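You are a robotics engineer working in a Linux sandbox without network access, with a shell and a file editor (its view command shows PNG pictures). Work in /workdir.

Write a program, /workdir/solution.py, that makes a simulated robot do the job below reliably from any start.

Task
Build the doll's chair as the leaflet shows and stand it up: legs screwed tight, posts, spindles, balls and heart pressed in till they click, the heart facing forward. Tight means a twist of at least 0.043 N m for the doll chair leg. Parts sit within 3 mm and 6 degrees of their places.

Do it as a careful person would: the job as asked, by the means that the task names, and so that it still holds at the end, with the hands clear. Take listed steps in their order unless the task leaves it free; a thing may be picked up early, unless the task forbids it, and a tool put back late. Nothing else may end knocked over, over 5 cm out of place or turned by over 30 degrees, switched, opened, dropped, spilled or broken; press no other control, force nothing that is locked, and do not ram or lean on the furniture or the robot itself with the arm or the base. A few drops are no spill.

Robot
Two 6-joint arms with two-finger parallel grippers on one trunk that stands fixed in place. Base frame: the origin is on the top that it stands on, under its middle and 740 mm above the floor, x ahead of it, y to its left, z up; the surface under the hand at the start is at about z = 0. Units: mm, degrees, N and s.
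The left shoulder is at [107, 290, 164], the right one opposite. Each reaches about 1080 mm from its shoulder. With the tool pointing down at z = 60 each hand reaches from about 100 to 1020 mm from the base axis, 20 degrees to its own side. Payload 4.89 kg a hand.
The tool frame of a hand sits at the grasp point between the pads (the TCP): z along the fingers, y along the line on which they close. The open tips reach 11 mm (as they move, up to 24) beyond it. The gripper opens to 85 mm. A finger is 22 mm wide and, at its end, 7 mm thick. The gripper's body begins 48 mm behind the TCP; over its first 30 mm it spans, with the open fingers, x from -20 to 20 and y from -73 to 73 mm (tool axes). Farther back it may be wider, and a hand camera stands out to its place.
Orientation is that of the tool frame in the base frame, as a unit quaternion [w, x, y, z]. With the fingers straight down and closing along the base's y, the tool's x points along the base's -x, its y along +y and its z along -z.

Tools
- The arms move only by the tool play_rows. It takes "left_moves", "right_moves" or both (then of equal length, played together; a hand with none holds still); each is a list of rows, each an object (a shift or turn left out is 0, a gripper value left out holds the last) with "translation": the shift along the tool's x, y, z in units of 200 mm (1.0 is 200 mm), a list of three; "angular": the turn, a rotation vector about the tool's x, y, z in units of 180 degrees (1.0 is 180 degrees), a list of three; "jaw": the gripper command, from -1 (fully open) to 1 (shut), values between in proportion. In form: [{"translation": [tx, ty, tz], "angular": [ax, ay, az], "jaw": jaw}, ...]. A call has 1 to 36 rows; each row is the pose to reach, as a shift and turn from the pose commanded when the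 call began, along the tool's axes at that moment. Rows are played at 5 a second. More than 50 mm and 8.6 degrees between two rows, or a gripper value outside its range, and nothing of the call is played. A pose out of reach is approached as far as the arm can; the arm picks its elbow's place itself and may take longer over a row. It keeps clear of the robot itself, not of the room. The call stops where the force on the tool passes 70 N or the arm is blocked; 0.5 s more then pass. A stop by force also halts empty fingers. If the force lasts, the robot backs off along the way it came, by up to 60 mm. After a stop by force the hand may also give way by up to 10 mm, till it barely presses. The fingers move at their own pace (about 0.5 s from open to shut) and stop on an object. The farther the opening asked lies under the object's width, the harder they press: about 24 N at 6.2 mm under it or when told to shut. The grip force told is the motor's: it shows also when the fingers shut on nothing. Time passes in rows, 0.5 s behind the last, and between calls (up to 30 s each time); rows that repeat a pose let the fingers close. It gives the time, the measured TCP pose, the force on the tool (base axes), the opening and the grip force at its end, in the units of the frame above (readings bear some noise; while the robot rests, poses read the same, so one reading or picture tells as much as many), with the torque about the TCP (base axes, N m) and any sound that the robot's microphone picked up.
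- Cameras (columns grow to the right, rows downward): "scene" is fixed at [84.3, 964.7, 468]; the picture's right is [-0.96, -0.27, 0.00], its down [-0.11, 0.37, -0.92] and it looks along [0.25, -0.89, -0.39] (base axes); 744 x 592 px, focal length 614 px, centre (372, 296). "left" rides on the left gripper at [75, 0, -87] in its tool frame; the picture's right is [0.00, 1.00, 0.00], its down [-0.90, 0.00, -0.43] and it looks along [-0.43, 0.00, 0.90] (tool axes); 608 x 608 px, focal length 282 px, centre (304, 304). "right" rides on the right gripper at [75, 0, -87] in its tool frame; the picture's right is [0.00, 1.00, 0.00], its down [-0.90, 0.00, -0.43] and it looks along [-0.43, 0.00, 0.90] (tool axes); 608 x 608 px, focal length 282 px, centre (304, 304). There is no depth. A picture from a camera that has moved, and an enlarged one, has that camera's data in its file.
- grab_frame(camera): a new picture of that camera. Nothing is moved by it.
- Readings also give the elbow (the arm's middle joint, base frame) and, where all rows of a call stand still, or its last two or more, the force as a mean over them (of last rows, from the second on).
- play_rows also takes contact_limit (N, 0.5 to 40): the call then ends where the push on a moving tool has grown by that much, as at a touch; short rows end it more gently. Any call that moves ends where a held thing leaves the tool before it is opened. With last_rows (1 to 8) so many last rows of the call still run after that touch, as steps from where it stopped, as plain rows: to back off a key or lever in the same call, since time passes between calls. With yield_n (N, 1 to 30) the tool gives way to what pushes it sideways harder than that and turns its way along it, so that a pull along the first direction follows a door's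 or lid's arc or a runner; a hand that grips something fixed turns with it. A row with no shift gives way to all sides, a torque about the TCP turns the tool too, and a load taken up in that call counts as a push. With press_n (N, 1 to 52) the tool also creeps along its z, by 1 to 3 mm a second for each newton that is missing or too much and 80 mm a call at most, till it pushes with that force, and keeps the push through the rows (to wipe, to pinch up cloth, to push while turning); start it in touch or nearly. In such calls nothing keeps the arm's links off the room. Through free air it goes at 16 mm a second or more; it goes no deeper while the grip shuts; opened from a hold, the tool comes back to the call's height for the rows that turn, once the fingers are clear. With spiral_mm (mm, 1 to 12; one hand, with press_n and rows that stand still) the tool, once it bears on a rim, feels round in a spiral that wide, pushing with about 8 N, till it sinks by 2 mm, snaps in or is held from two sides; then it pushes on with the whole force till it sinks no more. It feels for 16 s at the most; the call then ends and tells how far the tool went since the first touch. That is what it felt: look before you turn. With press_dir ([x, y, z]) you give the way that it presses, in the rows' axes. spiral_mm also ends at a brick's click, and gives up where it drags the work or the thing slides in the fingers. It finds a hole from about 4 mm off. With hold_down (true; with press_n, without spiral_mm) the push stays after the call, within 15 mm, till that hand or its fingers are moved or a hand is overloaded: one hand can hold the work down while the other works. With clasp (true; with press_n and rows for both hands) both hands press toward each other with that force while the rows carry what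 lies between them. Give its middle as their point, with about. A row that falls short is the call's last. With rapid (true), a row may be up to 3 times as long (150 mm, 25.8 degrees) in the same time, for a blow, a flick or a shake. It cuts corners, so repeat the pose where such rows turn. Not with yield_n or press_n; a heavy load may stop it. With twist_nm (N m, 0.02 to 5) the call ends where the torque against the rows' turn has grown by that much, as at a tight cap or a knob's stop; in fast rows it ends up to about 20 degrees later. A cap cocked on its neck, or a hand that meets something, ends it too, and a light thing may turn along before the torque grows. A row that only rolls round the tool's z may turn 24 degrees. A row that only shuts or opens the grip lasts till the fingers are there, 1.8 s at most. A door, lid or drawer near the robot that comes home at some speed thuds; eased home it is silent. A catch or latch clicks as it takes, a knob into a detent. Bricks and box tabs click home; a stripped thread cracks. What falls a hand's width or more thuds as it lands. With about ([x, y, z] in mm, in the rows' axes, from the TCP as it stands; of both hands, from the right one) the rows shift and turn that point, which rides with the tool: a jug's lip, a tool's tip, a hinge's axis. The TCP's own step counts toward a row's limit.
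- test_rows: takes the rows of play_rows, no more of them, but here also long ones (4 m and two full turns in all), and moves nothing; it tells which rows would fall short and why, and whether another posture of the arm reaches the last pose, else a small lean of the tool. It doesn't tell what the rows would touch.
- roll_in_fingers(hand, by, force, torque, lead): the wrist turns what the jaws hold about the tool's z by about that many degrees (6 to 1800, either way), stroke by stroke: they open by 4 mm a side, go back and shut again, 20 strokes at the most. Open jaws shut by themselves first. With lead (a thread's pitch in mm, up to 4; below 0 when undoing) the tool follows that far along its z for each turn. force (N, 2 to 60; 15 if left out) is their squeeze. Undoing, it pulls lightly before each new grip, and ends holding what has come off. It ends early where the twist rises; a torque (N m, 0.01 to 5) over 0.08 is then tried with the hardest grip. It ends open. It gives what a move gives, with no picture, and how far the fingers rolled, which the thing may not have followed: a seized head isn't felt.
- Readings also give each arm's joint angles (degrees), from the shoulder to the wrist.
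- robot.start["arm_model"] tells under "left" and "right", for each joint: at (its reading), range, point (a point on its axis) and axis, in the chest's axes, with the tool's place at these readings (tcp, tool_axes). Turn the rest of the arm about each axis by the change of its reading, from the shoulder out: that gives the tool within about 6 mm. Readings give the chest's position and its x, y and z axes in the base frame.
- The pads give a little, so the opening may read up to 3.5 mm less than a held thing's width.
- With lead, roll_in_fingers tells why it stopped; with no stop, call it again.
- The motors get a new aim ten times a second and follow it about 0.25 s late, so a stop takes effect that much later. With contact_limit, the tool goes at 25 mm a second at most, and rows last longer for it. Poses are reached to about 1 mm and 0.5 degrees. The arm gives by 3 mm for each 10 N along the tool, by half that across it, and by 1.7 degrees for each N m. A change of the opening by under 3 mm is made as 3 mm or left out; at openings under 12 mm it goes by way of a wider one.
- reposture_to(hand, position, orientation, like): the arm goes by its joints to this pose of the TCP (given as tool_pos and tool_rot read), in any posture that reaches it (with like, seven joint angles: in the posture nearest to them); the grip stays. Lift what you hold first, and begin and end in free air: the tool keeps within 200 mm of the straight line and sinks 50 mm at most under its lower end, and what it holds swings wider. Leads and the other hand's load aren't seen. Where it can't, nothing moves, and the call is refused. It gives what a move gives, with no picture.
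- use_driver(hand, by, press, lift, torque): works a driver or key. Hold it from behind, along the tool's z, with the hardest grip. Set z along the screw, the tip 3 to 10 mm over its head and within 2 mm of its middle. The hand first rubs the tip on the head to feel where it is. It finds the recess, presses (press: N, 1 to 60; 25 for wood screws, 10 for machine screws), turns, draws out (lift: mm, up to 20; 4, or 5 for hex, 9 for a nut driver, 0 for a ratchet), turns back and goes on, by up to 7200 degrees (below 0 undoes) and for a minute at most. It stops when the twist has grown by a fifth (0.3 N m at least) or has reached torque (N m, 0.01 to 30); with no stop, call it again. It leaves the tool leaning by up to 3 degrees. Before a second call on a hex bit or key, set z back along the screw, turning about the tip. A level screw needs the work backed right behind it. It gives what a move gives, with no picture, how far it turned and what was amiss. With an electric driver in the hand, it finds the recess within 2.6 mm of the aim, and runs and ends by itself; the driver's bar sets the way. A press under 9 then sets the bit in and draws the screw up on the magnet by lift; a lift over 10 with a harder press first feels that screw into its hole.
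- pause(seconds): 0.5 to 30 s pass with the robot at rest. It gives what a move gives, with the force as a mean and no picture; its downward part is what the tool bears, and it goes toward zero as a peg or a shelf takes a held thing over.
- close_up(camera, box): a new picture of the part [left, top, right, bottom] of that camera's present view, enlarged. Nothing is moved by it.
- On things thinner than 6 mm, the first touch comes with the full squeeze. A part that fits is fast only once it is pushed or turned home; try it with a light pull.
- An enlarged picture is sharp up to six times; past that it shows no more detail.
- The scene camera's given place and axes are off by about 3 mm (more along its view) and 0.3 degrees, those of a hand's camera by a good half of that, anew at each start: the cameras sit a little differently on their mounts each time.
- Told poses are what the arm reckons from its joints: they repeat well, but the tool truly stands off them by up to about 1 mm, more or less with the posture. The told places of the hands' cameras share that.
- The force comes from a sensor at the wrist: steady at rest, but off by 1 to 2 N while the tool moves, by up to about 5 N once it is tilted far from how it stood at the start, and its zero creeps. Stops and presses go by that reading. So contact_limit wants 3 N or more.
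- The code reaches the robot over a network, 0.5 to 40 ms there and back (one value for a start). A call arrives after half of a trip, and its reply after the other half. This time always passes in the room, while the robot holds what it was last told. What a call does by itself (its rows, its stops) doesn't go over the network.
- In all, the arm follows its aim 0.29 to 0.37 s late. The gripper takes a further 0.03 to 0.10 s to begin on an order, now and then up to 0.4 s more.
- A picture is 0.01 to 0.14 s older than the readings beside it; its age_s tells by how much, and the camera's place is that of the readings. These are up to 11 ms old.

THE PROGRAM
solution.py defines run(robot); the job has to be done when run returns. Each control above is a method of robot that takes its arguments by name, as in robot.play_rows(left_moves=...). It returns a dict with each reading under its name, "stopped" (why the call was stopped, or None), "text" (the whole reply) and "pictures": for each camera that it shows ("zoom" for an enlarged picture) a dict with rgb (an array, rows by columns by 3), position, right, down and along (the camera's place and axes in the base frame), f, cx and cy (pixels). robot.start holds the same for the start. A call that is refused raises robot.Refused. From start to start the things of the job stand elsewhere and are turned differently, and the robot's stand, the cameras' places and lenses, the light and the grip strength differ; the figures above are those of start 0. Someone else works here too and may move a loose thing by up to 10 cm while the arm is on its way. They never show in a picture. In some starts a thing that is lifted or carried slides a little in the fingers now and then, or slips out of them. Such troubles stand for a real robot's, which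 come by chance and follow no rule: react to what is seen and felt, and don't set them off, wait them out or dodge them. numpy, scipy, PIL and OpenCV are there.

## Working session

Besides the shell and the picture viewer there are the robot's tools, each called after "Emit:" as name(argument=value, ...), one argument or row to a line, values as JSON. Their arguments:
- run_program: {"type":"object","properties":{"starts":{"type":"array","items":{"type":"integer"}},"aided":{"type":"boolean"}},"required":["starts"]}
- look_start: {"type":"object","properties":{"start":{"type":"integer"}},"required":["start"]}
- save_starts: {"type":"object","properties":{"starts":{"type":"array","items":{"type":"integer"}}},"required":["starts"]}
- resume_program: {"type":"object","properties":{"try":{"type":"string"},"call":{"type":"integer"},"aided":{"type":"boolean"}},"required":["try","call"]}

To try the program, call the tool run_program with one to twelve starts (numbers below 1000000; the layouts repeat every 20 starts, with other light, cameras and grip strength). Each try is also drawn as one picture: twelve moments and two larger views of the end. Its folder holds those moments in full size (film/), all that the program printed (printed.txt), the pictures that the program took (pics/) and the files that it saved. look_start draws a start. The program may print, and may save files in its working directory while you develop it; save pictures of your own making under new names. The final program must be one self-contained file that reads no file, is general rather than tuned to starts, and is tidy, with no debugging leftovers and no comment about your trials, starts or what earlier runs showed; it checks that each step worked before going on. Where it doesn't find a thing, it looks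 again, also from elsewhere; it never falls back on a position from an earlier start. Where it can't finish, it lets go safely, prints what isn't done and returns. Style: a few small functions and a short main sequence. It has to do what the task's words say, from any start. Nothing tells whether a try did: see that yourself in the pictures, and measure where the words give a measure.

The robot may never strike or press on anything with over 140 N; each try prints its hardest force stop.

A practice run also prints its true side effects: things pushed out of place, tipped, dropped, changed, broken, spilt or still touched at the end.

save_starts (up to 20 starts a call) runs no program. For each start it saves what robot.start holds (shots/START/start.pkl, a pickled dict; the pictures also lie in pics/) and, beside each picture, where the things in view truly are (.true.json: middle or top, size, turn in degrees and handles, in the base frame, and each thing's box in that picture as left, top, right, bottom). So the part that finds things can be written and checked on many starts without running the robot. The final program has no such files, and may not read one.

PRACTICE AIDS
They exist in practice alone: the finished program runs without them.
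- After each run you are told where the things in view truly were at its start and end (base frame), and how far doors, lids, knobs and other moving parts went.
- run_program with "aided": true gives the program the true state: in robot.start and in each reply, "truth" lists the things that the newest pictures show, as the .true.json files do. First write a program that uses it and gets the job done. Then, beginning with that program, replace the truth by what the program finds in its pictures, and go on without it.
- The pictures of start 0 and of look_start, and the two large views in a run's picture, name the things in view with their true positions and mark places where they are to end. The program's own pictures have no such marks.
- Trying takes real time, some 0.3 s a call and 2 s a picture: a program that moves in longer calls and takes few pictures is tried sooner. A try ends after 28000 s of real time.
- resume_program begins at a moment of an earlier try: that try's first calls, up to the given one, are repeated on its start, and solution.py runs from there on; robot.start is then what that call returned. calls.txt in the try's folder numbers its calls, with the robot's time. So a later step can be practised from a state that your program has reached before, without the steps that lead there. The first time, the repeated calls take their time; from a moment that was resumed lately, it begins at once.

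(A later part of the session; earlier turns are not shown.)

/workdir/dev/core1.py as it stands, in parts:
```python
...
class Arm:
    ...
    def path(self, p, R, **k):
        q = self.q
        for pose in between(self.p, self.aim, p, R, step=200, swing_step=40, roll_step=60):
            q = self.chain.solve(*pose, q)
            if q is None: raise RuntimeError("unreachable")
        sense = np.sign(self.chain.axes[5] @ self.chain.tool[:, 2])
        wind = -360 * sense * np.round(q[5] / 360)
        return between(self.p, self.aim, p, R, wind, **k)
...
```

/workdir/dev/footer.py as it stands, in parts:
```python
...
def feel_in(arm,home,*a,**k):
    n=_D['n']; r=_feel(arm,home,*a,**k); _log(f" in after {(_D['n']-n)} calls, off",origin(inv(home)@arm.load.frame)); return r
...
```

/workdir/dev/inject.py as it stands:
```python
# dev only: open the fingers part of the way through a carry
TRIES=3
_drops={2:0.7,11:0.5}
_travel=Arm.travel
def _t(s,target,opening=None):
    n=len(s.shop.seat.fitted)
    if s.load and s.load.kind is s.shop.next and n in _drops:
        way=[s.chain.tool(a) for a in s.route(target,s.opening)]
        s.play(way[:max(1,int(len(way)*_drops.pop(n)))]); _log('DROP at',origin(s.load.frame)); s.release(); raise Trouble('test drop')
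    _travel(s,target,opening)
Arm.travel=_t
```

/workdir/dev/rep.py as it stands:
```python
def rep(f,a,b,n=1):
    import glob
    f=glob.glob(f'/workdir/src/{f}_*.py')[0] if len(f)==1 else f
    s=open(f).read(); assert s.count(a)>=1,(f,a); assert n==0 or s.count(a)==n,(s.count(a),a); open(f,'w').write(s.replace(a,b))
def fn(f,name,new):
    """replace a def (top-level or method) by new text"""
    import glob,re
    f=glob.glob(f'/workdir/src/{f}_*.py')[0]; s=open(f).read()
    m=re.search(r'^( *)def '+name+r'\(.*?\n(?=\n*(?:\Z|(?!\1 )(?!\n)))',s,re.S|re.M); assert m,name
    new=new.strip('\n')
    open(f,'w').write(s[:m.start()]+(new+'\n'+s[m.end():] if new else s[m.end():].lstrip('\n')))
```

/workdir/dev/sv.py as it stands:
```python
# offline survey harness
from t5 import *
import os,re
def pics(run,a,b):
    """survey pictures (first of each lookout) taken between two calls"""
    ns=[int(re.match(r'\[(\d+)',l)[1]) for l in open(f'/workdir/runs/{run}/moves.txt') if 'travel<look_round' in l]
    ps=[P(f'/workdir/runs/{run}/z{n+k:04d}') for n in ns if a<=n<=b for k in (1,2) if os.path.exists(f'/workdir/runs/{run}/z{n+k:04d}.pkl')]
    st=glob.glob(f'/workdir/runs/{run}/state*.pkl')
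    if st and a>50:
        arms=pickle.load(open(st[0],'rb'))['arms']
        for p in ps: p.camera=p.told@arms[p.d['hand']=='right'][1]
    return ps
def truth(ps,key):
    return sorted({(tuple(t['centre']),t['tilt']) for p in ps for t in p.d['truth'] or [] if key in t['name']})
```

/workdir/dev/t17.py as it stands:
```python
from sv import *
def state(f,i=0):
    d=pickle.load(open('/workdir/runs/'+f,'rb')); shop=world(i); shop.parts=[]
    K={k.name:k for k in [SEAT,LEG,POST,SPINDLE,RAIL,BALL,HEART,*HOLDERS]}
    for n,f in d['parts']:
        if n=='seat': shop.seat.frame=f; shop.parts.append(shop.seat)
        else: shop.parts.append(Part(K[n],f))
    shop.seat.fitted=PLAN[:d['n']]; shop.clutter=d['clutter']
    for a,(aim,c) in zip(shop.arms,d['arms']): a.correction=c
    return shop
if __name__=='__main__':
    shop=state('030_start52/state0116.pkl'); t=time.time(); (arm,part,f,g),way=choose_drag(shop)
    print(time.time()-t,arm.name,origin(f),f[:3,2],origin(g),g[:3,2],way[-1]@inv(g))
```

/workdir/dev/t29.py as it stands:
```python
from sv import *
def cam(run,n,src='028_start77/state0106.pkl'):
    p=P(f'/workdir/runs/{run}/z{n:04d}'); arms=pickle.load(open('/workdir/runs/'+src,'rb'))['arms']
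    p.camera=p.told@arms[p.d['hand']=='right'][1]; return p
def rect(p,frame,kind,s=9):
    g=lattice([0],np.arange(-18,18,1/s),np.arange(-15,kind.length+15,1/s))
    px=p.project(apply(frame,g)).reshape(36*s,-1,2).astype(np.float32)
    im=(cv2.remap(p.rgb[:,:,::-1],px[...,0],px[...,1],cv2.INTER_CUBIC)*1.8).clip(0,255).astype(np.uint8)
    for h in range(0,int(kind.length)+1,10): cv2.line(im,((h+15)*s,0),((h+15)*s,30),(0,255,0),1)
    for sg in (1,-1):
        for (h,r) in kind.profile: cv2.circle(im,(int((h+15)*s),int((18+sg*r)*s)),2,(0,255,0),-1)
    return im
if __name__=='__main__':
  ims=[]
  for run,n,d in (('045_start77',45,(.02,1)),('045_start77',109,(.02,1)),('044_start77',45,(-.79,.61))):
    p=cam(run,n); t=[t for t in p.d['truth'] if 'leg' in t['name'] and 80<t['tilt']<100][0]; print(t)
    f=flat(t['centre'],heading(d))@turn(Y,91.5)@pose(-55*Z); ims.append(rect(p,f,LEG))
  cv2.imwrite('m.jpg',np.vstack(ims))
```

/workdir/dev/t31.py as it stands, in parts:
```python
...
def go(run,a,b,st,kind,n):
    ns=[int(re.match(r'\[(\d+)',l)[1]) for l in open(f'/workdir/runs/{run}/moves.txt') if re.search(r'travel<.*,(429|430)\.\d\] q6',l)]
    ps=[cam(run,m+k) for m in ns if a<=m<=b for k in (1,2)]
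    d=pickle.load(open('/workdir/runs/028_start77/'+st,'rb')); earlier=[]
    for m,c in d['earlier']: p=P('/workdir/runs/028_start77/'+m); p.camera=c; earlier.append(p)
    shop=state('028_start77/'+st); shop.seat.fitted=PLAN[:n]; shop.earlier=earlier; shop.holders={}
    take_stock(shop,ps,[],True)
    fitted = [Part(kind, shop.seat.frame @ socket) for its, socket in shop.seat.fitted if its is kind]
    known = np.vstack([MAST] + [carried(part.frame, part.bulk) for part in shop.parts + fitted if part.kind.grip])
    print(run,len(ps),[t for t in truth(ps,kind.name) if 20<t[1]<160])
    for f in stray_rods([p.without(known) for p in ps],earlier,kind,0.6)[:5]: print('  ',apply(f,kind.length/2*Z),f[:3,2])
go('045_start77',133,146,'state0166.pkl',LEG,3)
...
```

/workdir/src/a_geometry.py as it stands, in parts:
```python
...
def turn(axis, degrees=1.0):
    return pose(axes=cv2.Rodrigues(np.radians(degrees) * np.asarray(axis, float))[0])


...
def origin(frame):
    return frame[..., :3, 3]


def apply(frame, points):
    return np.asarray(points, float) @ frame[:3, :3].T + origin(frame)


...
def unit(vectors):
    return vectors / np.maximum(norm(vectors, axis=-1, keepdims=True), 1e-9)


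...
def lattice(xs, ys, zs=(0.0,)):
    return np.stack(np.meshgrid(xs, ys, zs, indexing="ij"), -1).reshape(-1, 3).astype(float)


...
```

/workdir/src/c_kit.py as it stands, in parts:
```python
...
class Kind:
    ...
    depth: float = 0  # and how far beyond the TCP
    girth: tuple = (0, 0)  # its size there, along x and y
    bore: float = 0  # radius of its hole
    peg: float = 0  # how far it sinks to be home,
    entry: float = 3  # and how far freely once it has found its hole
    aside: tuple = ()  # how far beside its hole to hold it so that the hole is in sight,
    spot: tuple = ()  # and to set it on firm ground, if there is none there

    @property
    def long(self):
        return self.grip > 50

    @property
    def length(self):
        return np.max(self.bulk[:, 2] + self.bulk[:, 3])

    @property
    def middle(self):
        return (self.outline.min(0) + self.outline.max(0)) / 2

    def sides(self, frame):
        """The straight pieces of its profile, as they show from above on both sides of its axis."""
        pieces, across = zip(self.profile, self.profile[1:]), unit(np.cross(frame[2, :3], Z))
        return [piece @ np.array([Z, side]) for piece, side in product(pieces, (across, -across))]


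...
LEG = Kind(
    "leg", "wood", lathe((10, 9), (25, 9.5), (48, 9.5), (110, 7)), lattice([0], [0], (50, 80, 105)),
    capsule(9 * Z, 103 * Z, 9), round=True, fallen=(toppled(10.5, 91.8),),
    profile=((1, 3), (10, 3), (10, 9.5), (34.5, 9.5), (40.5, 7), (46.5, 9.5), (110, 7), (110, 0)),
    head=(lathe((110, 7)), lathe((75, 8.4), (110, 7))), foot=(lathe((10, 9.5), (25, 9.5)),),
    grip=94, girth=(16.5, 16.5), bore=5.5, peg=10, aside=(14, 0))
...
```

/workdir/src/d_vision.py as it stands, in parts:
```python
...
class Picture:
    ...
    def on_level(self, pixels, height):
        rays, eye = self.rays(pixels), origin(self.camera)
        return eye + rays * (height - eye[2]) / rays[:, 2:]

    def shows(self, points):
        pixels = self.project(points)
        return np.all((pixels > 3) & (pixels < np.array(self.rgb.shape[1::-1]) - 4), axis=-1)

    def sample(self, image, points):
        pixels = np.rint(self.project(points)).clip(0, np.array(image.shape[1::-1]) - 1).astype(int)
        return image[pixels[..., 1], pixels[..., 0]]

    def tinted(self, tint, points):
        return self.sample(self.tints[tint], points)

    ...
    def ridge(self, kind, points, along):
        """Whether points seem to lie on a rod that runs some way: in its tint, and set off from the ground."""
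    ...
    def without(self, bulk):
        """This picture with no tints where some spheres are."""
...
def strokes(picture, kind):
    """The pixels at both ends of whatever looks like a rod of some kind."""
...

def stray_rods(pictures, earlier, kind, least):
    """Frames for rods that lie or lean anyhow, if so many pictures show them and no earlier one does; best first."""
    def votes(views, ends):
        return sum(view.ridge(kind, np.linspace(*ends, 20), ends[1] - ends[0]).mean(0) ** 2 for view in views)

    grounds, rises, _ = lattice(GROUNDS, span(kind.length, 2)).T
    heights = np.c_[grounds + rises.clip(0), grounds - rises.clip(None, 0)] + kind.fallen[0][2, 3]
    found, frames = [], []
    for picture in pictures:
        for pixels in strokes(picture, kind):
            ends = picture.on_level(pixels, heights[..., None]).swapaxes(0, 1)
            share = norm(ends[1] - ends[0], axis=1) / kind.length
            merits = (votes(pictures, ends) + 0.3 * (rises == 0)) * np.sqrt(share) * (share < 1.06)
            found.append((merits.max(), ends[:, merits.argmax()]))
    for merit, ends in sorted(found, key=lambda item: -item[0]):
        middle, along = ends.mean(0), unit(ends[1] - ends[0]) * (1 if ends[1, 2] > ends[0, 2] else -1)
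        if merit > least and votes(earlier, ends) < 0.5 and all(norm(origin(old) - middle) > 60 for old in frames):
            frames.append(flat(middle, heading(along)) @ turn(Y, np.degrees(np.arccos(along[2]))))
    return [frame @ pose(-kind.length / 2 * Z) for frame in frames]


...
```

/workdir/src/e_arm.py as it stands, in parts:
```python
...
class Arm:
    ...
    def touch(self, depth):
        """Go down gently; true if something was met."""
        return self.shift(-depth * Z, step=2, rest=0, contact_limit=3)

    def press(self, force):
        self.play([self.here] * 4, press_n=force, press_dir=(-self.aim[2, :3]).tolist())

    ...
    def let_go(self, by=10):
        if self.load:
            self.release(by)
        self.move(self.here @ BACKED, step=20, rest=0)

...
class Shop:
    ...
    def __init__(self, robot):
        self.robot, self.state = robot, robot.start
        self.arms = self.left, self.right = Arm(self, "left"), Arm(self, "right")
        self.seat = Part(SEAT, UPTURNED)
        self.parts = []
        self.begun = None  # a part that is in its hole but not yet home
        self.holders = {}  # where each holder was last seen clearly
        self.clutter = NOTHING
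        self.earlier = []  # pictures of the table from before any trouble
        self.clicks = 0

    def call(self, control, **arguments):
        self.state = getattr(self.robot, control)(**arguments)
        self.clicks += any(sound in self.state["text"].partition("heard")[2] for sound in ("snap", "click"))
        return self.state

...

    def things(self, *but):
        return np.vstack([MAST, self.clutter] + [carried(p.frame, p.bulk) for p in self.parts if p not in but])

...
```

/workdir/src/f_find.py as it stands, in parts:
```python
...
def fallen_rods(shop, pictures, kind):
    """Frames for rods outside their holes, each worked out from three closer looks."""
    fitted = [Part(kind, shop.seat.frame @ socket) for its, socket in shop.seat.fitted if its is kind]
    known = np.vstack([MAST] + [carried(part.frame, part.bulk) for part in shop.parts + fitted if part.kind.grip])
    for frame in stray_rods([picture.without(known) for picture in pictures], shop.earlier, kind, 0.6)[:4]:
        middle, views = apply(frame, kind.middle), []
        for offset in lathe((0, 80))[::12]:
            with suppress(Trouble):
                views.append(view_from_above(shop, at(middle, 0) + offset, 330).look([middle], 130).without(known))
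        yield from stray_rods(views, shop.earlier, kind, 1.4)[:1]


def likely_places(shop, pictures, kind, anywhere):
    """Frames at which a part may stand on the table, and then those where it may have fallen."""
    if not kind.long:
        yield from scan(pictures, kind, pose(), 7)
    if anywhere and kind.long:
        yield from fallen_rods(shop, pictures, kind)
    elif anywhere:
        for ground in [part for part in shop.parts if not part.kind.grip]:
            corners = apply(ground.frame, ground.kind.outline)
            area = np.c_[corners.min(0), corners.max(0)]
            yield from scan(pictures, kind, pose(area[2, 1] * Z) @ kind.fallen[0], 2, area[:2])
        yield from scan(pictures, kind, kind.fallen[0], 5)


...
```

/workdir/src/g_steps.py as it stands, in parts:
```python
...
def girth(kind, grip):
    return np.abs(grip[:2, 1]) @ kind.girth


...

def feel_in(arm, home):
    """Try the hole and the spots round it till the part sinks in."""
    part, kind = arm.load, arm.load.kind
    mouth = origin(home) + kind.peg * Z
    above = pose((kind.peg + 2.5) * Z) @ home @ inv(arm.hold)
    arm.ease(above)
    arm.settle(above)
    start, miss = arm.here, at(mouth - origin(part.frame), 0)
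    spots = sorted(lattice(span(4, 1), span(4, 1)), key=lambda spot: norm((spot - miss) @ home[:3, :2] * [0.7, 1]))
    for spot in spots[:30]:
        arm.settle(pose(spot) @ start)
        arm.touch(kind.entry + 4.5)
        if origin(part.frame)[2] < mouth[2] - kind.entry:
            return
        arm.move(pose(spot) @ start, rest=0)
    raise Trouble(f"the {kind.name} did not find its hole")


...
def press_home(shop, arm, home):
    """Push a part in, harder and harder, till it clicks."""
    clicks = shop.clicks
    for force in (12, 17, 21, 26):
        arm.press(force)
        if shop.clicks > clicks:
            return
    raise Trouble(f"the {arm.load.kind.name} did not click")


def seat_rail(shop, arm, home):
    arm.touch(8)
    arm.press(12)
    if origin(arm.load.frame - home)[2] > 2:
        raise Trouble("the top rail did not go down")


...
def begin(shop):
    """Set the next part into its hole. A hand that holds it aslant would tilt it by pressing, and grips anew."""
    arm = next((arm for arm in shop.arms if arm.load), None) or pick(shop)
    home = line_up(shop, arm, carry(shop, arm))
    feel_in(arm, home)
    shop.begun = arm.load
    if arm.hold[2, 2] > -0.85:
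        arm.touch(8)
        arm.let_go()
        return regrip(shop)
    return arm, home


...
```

```bash
cd /workdir/dev; sed -i 's/\.\*,(429|430)/.*, (429|430)/' t31.py; python3 t31.py
```

```text
045_start77 4 [((250.0, 117.0, 9.0), 88)]
   [256.54 123.4   49.5 ] [ 0.04 -0.75  0.66]
   [215.01 191.8   30.5 ] [0.98 0.22 0.  ]
   [240.56   8.41 173.5 ] [ 0.02 -0.31  0.95]
   [ 404.55 -393.84   10.5 ] [-0.  1.  0.]
   [264.38 259.31  10.5 ] [ 0.4  -0.92  0.  ]
045_start77 4 [((320.0, 267.0, 9.0), 88)]
   [357.7  -22.39 182.5 ] [-0.34 -0.07  0.94]
   [359.49 -14.96  10.5 ] [ 1.   -0.01  0.  ]
   [286.73 122.42 175.5 ] [-0.15 -0.49  0.86]
   [325.17 265.99  10.5 ] [ 0.22 -0.98  0.  ]
   [215.6  193.21  30.5 ] [0.96 0.28 0.  ]
044_start77 4 [((385.0, 318.0, 9.0), 88)]
   [381.05 317.69  10.5 ] [-0.8  0.6  0. ]
   [224.49 196.08  30.5 ] [0.97 0.23 0.  ]
   [367.05 -15.16  10.5 ] [1.   0.01 0.  ]
   [178.06 119.27 182.5 ] [-0.01 -0.41  0.91]
   [311.44 180.9  162.5 ] [ 0.04 -0.81  0.58]
037_start77 4 [((463.0, -148.0, 7.0), 91)]
   [ 467.5 -152.7    7.5] [ 0.66 -0.75  0.  ]
   [386.06 -19.85   7.5 ] [-0.64 -0.77  0.  ]
   [305.62 -57.2  195.5 ] [-0.1   0.26  0.96]
   [366.39 -38.22 183.5 ] [0.29 0.39 0.87]
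   [257.18 -49.67  17.5 ] [-0.75  0.64  0.13]
038_start77 4 [((455.0, 4.0, 7.0), 91)]
   [448.04 -25.97   7.5 ] [-0.16 -0.99  0.  ]
   [368.77 -34.88 183.5 ] [-0.42 -0.47  0.78]
   [442.39 -21.81  70.5 ] [-0.24 -0.49  0.84]
   [267.56 -47.64  77.5 ] [-0.51  0.54  0.67]
   [385.41 -28.88  51.5 ] [-0.57 -0.58  0.59]
```

```bash
cd /workdir/dev; sed -i 's/(429|430)/(428|429|430|431)/' t31.py; cat > t32.py <<'E'
from t29 import *
ims=[]
for run,n in (('045_start77',135),('045_start77',139),('045_start77',17)):
    picture=cam(run,n); kind=LEG; size=304
    points = picture.on_level(2 * lattice(range(size), range(size))[:, 1::-1], 30)
    mask = np.any([picture.ridge(kind, points, apply(turn(Z, way), X)) for way in range(0, 180, 45)], 0).reshape(size,size)
    im=picture.rgb[:,:,::-1].copy(); im[np.kron(mask,np.ones((2,2)))>0]=(255,255,0)
    for a,b in strokes(picture,kind): cv2.line(im,a.tolist(),b.tolist(),(0,0,255),1)
    ims.append(im)
cv2.imwrite('m.jpg',np.hstack(ims))
E
python3 t32.py; ./mv 045_start77 133 156 | cut -c1-70
```

```text
[133|572.5] l travel<_t p=[-14.8,259.4,486.1] q6=-93.7 F=[0.7,-1.5,-0.
[134|576.7] r travel<_t p=[279.8,-158.5,430.8] q6=26.6 F=[-0.6,-0.8,-0
[137|579.8] r travel<_t p=[429.3,-39.5,430.7] q6=31.0 F=[-0.4,-0.9,-0.
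[140|581.2] r sound_out<look_round p=[400.9,-4.5,430.6] q6=36.0 F=[0.0
[143|582.9] r sound_out<look_round p=[457.3,-4.1,431.0] q6=32.6 F=[-0.
[146|588.0] r travel<_t p=[-11.0,-261.2,488.4] q6=70.7 F=[-0.4,-0.2,-0
[147|594.1] l travel<_t p=[280.3,190.5,433.0] q6=21.3 F=[0.2,-1.5,0.0]
[150|596.9] l travel<_t p=[440.0,205.6,431.1] q6=11.6 F=[-0.3,-1.8,-1.
[153|598.4] l sound_out<look_round p=[412.2,170.4,430.8] q6=17.4 F=[0.
[156|600.0] l sound_out<look_round p=[467.9,171.1,431.8] q6=15.3 F=[-0
```

View /workdir/dev/m.jpg

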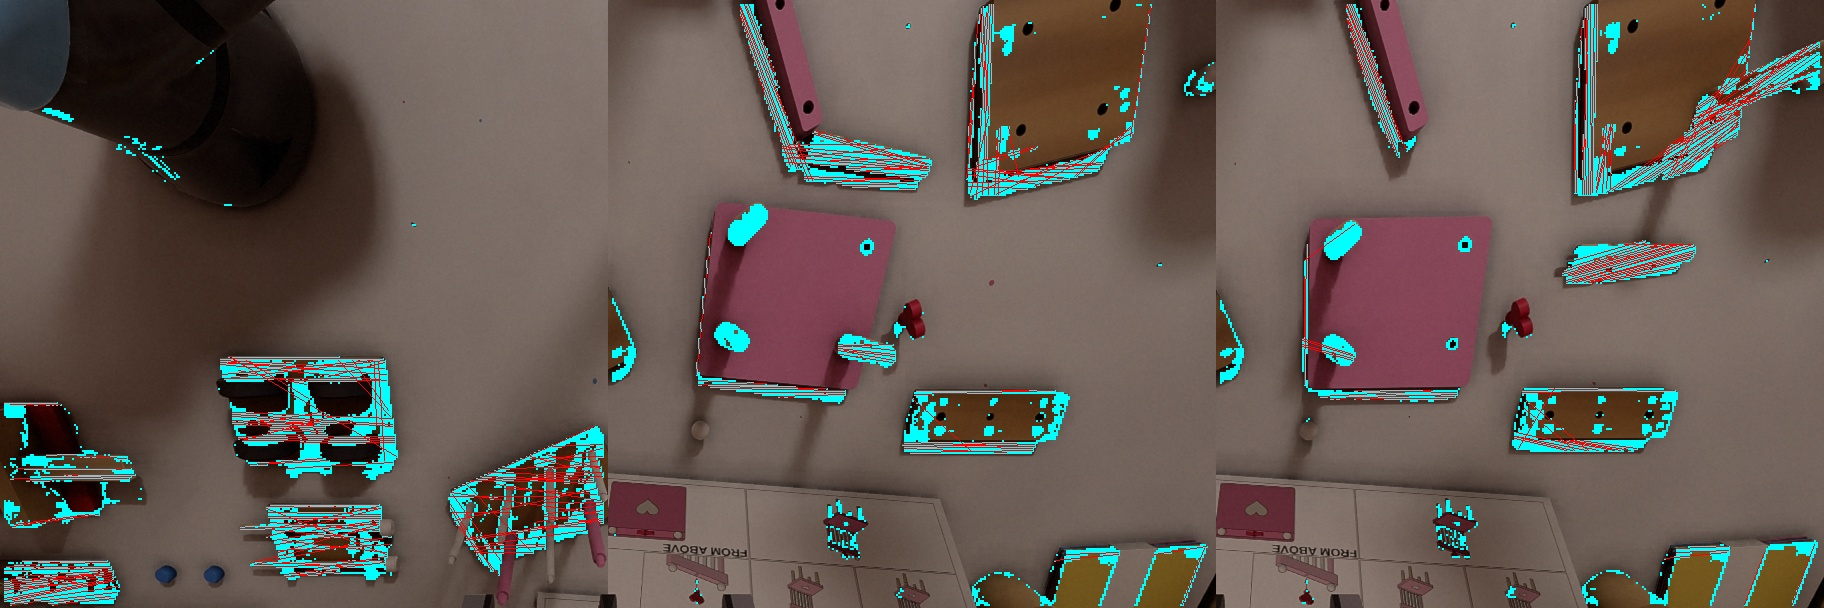

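```bash
cd /workdir; python3 - <<'E'
import sys; sys.path.insert(0,'dev')
from rep import *
fn('d','ridge','''
    def ridge(self, kind, points, along):
        """Whether points seem to lie on a rod that runs some way: in its tint, and set off from the ground."""
        side = unit(np.cross(along, points - origin(self.camera))) * kind.girth[0] / 2
        flanks, red = points + np.multiply.outer([[1.1, 1.6], [-1.1, -1.6]], side), self.light[..., 0]
        ground = self.sample(self.chroma, flanks[:, 1])
        unlike = (norm(self.sample(self.chroma, points) - ground, axis=-1) > 0.17).all(0)
        if kind.tint == "white":  # not the table between two things
            unlike &= norm(ground[0] - ground[1], axis=-1) < 0.17
        else:  # not a shadow
            unlike &= self.sample(red, points) > self.sample(red, flanks[:, 1]).max(0) - 0.35
        lighter = (self.sample(self.level, points) - self.sample(self.level, flanks).min(1) > 0.17).all(0)
        return self.shows(points) & self.tinted(kind.tint, points) & (lighter | unlike)
''')
E
cd dev;  sed -i 's/(428|429|430|431)/4[23].\\.\\d\\] q6|xx/' t31.py; python3 t31.py
```

```text
045_start77 4 [((250.0, 117.0, 9.0), 88)]
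   [250.2  114.48  30.5 ] [-0.11 -0.99  0.  ]
   [ 405.13 -392.02   10.5 ] [ 0. -1.  0.]
   [181.77 101.04 180.5 ] [ 0.01 -0.47  0.88]
   [ 285.06 -335.12  128.5 ] [-0.03 -1.    0.  ]
   [147.13 243.88  10.5 ] [-0.2   0.98  0.  ]
045_start77 6 [((320.0, 267.0, 9.0), 88)]
   [307.72 222.96  65.5 ] [-0.23 -0.11  0.97]
   [318.48 267.2   10.5 ] [-0.06 -1.    0.  ]
   [ 403.15 -389.72   30.5 ] [ 0.01 -1.    0.  ]
   [218.61 207.92 184.5 ] [0.31 0.04 0.95]
   [160.49 150.2  128.5 ] [ 0.21 -0.98  0.  ]
044_start77 6 [((385.0, 318.0, 9.0), 88)]
   [381.54 321.04  10.5 ] [ 0.78 -0.63  0.  ]
   [ 343.9  -311.51  128.5 ] [ 0. -1.  0.]
   [386.15 200.27 165.5 ] [-0.72 -0.01  0.69]
   [ 352.88 -401.3    10.5 ] [ 0.06 -1.    0.  ]
   [ 372.2 -640.2   10.5] [ 0.06 -1.    0.  ]
037_start77 6 [((463.0, -148.0, 7.0), 91)]
   [ 472.85 -158.88    7.5 ] [ 0.64 -0.77  0.  ]
   [257.18 -49.67  17.5 ] [-0.75  0.64  0.13]
   [256.41  71.81 158.5 ] [0.45 0.77 0.45]
   [355.95  31.89 173.5 ] [ 0.09 -0.71  0.7 ]
   [233.21  16.42  74.5 ] [-0.05 -0.44  0.9 ]
038_start77 6 [((455.0, 4.0, 7.0), 91)]
   [450.97 -25.82   7.5 ] [-0.23 -0.97  0.  ]
   [434.5  -18.88  92.5 ] [-0.27 -0.42  0.87]
   [277.08 -40.4  159.5 ] [ 0.7  -0.48  0.53]
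   [462.57  35.32   7.5 ] [-0.18 -0.98  0.  ]
   [419.97 -24.51 192.5 ] [-0.24 -0.36  0.9 ]
```

```bash
cd /workdir; python3 - <<'E'
import sys; sys.path.insert(0,'dev')
from rep import *
rep('d','def stray_rods(pictures, earlier, kind, least):','def stray_rods(shop, pictures, kind, least):')
rep('d','votes(earlier, ends)','votes(shop.earlier, ends)')
rep('d','''            merits = (votes(pictures, ends) + 0.3 * (rises == 0)) * np.sqrt(share) * (share < 1.06)
''','''            merits = (votes(pictures, ends) + 0.3 * (rises == 0)) * np.sqrt(share) * (share < 1.06)
            resting = ends.mean(0) + np.sign(rises)[:, None] * (ends[1] - ends[0]) / 2
            merits[np.abs(shop.ground(resting) - grounds) > 5] *= 0.6
''')
rep('d','''        if merit > least and votes(shop.earlier, ends) < 0.5 and all(norm(origin(old) - middle) > 60 for old in frames):
''','''        new = all(norm(origin(old) - middle) > 60 for old in frames)
        if merit > least and new and votes(shop.earlier, ends) < 0.5:
''')
rep('f','stray_rods([picture.without(known) for picture in pictures], shop.earlier, kind, 0.6)','stray_rods(shop, [picture.without(known) for picture in pictures], kind, 0.6)')
rep('f','stray_rods(views, shop.earlier, kind, 1.4)','stray_rods(shop, views, kind, 1.4)')
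rep('f','for ground in [part for part in shop.parts if not part.kind.grip]:','for ground in shop.boards:')
rep('e','''    def things(self, *but):
''','''    @property
    def boards(self):
        return [part for part in self.parts if not part.kind.grip]

    def ground(self, points):
        """The height of what lies under some points: the table, a holder or the seat."""
        heights = np.zeros(len(points))
        for board in self.boards:
            over = np.abs(apply(inv(board.frame), points)) < board.kind.outline.max(0)
            heights[over[:, 0] & over[:, 1]] = apply(board.frame, board.kind.outline)[:, 2].max()
        return heights

    def things(self, *but):
''')
E
cd dev; sed -i 's/stray_rods(\[p.without(known) for p in ps\],earlier,/stray_rods(shop,[p.without(known) for p in ps],/' t31.py; python3 t31.py; grep -h "sight load" ../runs/0[234]*/log.txt | sed -E 's/.*sight load . ([a-z ]*) (NONE)? s=(0\..).*/\1 \3/' | sort | uniq -c | awk '{printf "%s %s:%s; ",$2,$NF,$1}'
```

```text
045_start77 4 [((250.0, 117.0, 9.0), 88)]
   [245.89 120.86  10.5 ] [-0.11 -0.99  0.  ]
   [ 405.13 -392.02   10.5 ] [ 0. -1.  0.]
   [ 418.67 -445.86   40.5 ] [-0.23  0.81  0.55]
   [ 481.37 -713.93   10.5 ] [ 0.05 -1.    0.  ]
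   [ 348.5  -305.69   66.5 ] [0.02 0.2  0.98]
045_start77 6 [((320.0, 267.0, 9.0), 88)]
   [307.72 222.96  65.5 ] [-0.23 -0.11  0.97]
   [318.48 267.2   10.5 ] [-0.06 -1.    0.  ]
   [215.25 210.23  85.5 ] [0.35 0.07 0.94]
   [ 405.1  -404.16   10.5 ] [ 0.01 -1.    0.  ]
   [ 347.01 -353.8    27.5 ] [0.02 0.96 0.29]
044_start77 6 [((385.0, 318.0, 9.0), 88)]
   [381.54 321.04  10.5 ] [ 0.78 -0.63  0.  ]
   [ 352.88 -401.3    10.5 ] [ 0.06 -1.    0.  ]
   [ 372.2 -640.2   10.5] [ 0.06 -1.    0.  ]
   [144.81 249.12  14.5 ] [ 0.22 -0.97  0.08]
   [ 446.62 -385.88   30.5 ] [-0.28 -0.88  0.38]
037_start77 6 [((463.0, -148.0, 7.0), 91)]
   [ 472.85 -158.88    7.5 ] [ 0.64 -0.77  0.  ]
   [257.18 -49.67  17.5 ] [-0.75  0.64  0.13]
   [355.95  31.89 173.5 ] [ 0.09 -0.71  0.7 ]
   [455.27 -46.99   7.5 ] [-0.64 -0.77  0.  ]
   [269.65 -29.98 141.5 ] [-0.69  0.68  0.23]
038_start77 6 [((455.0, 4.0, 7.0), 91)]
   [450.97 -25.82   7.5 ] [-0.23 -0.97  0.  ]
   [433.46 -32.67  73.5 ] [-0.08  0.46  0.89]
   [277.08 -40.4  159.5 ] [ 0.7  -0.48  0.53]
   [462.57  35.32   7.5 ] [-0.18 -0.98  0.  ]
   [425.95  67.94  72.5 ] [-0.49 -0.07  0.87]
ball 0.2:2; ball 0.3:25; ball 0.4:3; heart 0.1:1; heart 0.2:2; heart 0.3:3; heart 0.4:3; heart 0.5:1; heart 0.6:2; leg 0.2:2; leg 0.3:1; leg 0.4:35; leg 0.5:10; post 0.2:4; post 0.3:20; post 0.4:4; post 0.5:2; spindle 0.1:2; spindle 0.2:2; spindle 0.4:51; spindle 0.5:7; top 0.4:3; top 0.5:5; 
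```

```bash
cd /workdir; python3 - <<'E'
import sys; sys.path.insert(0,'dev')
from rep import *
rep('g','''        arm.touch(kind.entry + 4.5)
        if origin(part.frame)[2] < mouth[2] - kind.entry:
''','''        if arm.touch(kind.peg + 8) and origin(part.frame)[2] < mouth[2] - kind.entry:
''')
rep('g','till the part sinks in.','till the part sinks in and meets the bottom.')
rep('g','''    clicks = shop.clicks
''','')
rep('g','if shop.clicks > clicks:','if shop.clicked:')
rep('g','''    arm.touch(8)
    arm.press(12)
''','''    arm.press(12)
''')
rep('g','''        arm.touch(8)
        arm.let_go()
''','''        arm.let_go()
''')
rep('g','''    feel_in(arm, home)
    shop.begun = arm.load
''','''    shop.clicked = False
    feel_in(arm, home)
    shop.begun = arm.load
''')
rep('e','self.clicks = 0','self.clicked = False')
rep('e','self.clicks += any','self.clicked |= any')
E
sed -i 's/TRIES=3/TRIES=4/' dev/inject.py; dev/mk runs/028_start77/state0166.pkl
```

```text
1723 solution.py
```

Emit:
resume_program(
  try="028_start77",
  call=166,
  aided=true,
)

```text
start 77: the program ran to its end; ended at 2722 s after 984 calls; force stops 0; side effects: none; picture: runs/046_start77/film.png
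truly, at the start (base frame, mm): doll chair seat middle [359.0, 68.0, 9.0], turned 92.0 degrees; chair top rail middle [167.0, 38.0, 14.0], turned -155.0 degrees; doll chair leg middle [163.0, 279.0, 65.0], turned -77.0 degrees; doll chair leg middle [176.0, 221.0, 65.0], turned -77.0 degrees; doll chair leg middle [222.0, 293.0, 65.0], turned -77.0 degrees; doll chair leg middle [235.0, 234.0, 65.0], turned -77.0 degrees; chair back post middle [399.0, -113.0, 81.0], turned 114.0 degrees; chair back post middle [436.0, -195.0, 81.0], turned 114.0 degrees; chair spindle middle [417.0, -154.0, 79.0], turned 114.0 degrees; chair spindle middle [344.0, -113.0, 79.0], turned 114.0 degrees; chair spindle middle [363.0, -154.0, 79.0], turned 114.0 degrees; chair spindle middle [381.0, -195.0, 79.0], turned 114.0 degrees; chair spindle middle [399.0, -236.0, 79.0], turned 114.0 degrees; chair ball finial middle [202.0, 369.0, 13.0], turned -97.0 degrees; chair ball finial middle [470.0, -7.0, 13.0], turned -52.0 degrees; wooden heart middle [369.0, 176.0, 19.0], turned -157.0 degrees
truly, at the end (base frame, mm): doll chair seat middle [275.0, 20.0, 109.0], turned 75.0 degrees; chair top rail middle [167.0, 48.0, 8.0], turned -99.0 degrees; doll chair leg middle [307.0, -45.0, 55.0], turned -105.0 degrees; doll chair leg middle [261.0, 81.0, 55.0], turned -91.0 degrees; doll chair leg middle [232.0, -25.0, 55.0], turned -89.0 degrees; chair back post middle [206.0, -26.0, 179.0], turned 74.0 degrees; chair back post middle [239.0, 96.0, 179.0], turned 48.0 degrees; chair spindle middle [211.0, -6.0, 177.0], turned 150.0 degrees; chair spindle middle [217.0, 15.0, 177.0], turned 92.0 degrees; chair spindle middle [222.0, 35.0, 177.0], turned 104.0 degrees; chair spindle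 middle [228.0, 55.0, 177.0], turned 105.0 degrees; chair spindle middle [233.0, 75.0, 177.0], turned 150.0 degrees; chair ball finial middle [202.0, 369.0, 13.0], turned -97.0 degrees; chair ball finial middle [470.0, -7.0, 13.0], turned -52.0 degrees; wooden heart middle [369.0, 176.0, 19.0], turned -157.0 degrees
Trouble: test drop.
Trouble: test drop.
Trouble: no top rail is to be seen.
Trouble: no top rail is to be seen.
Trouble: no top rail is to be seen.
Stopped: 4 tries in a row failed. Not done: top rail, ball, ball, heart.
```

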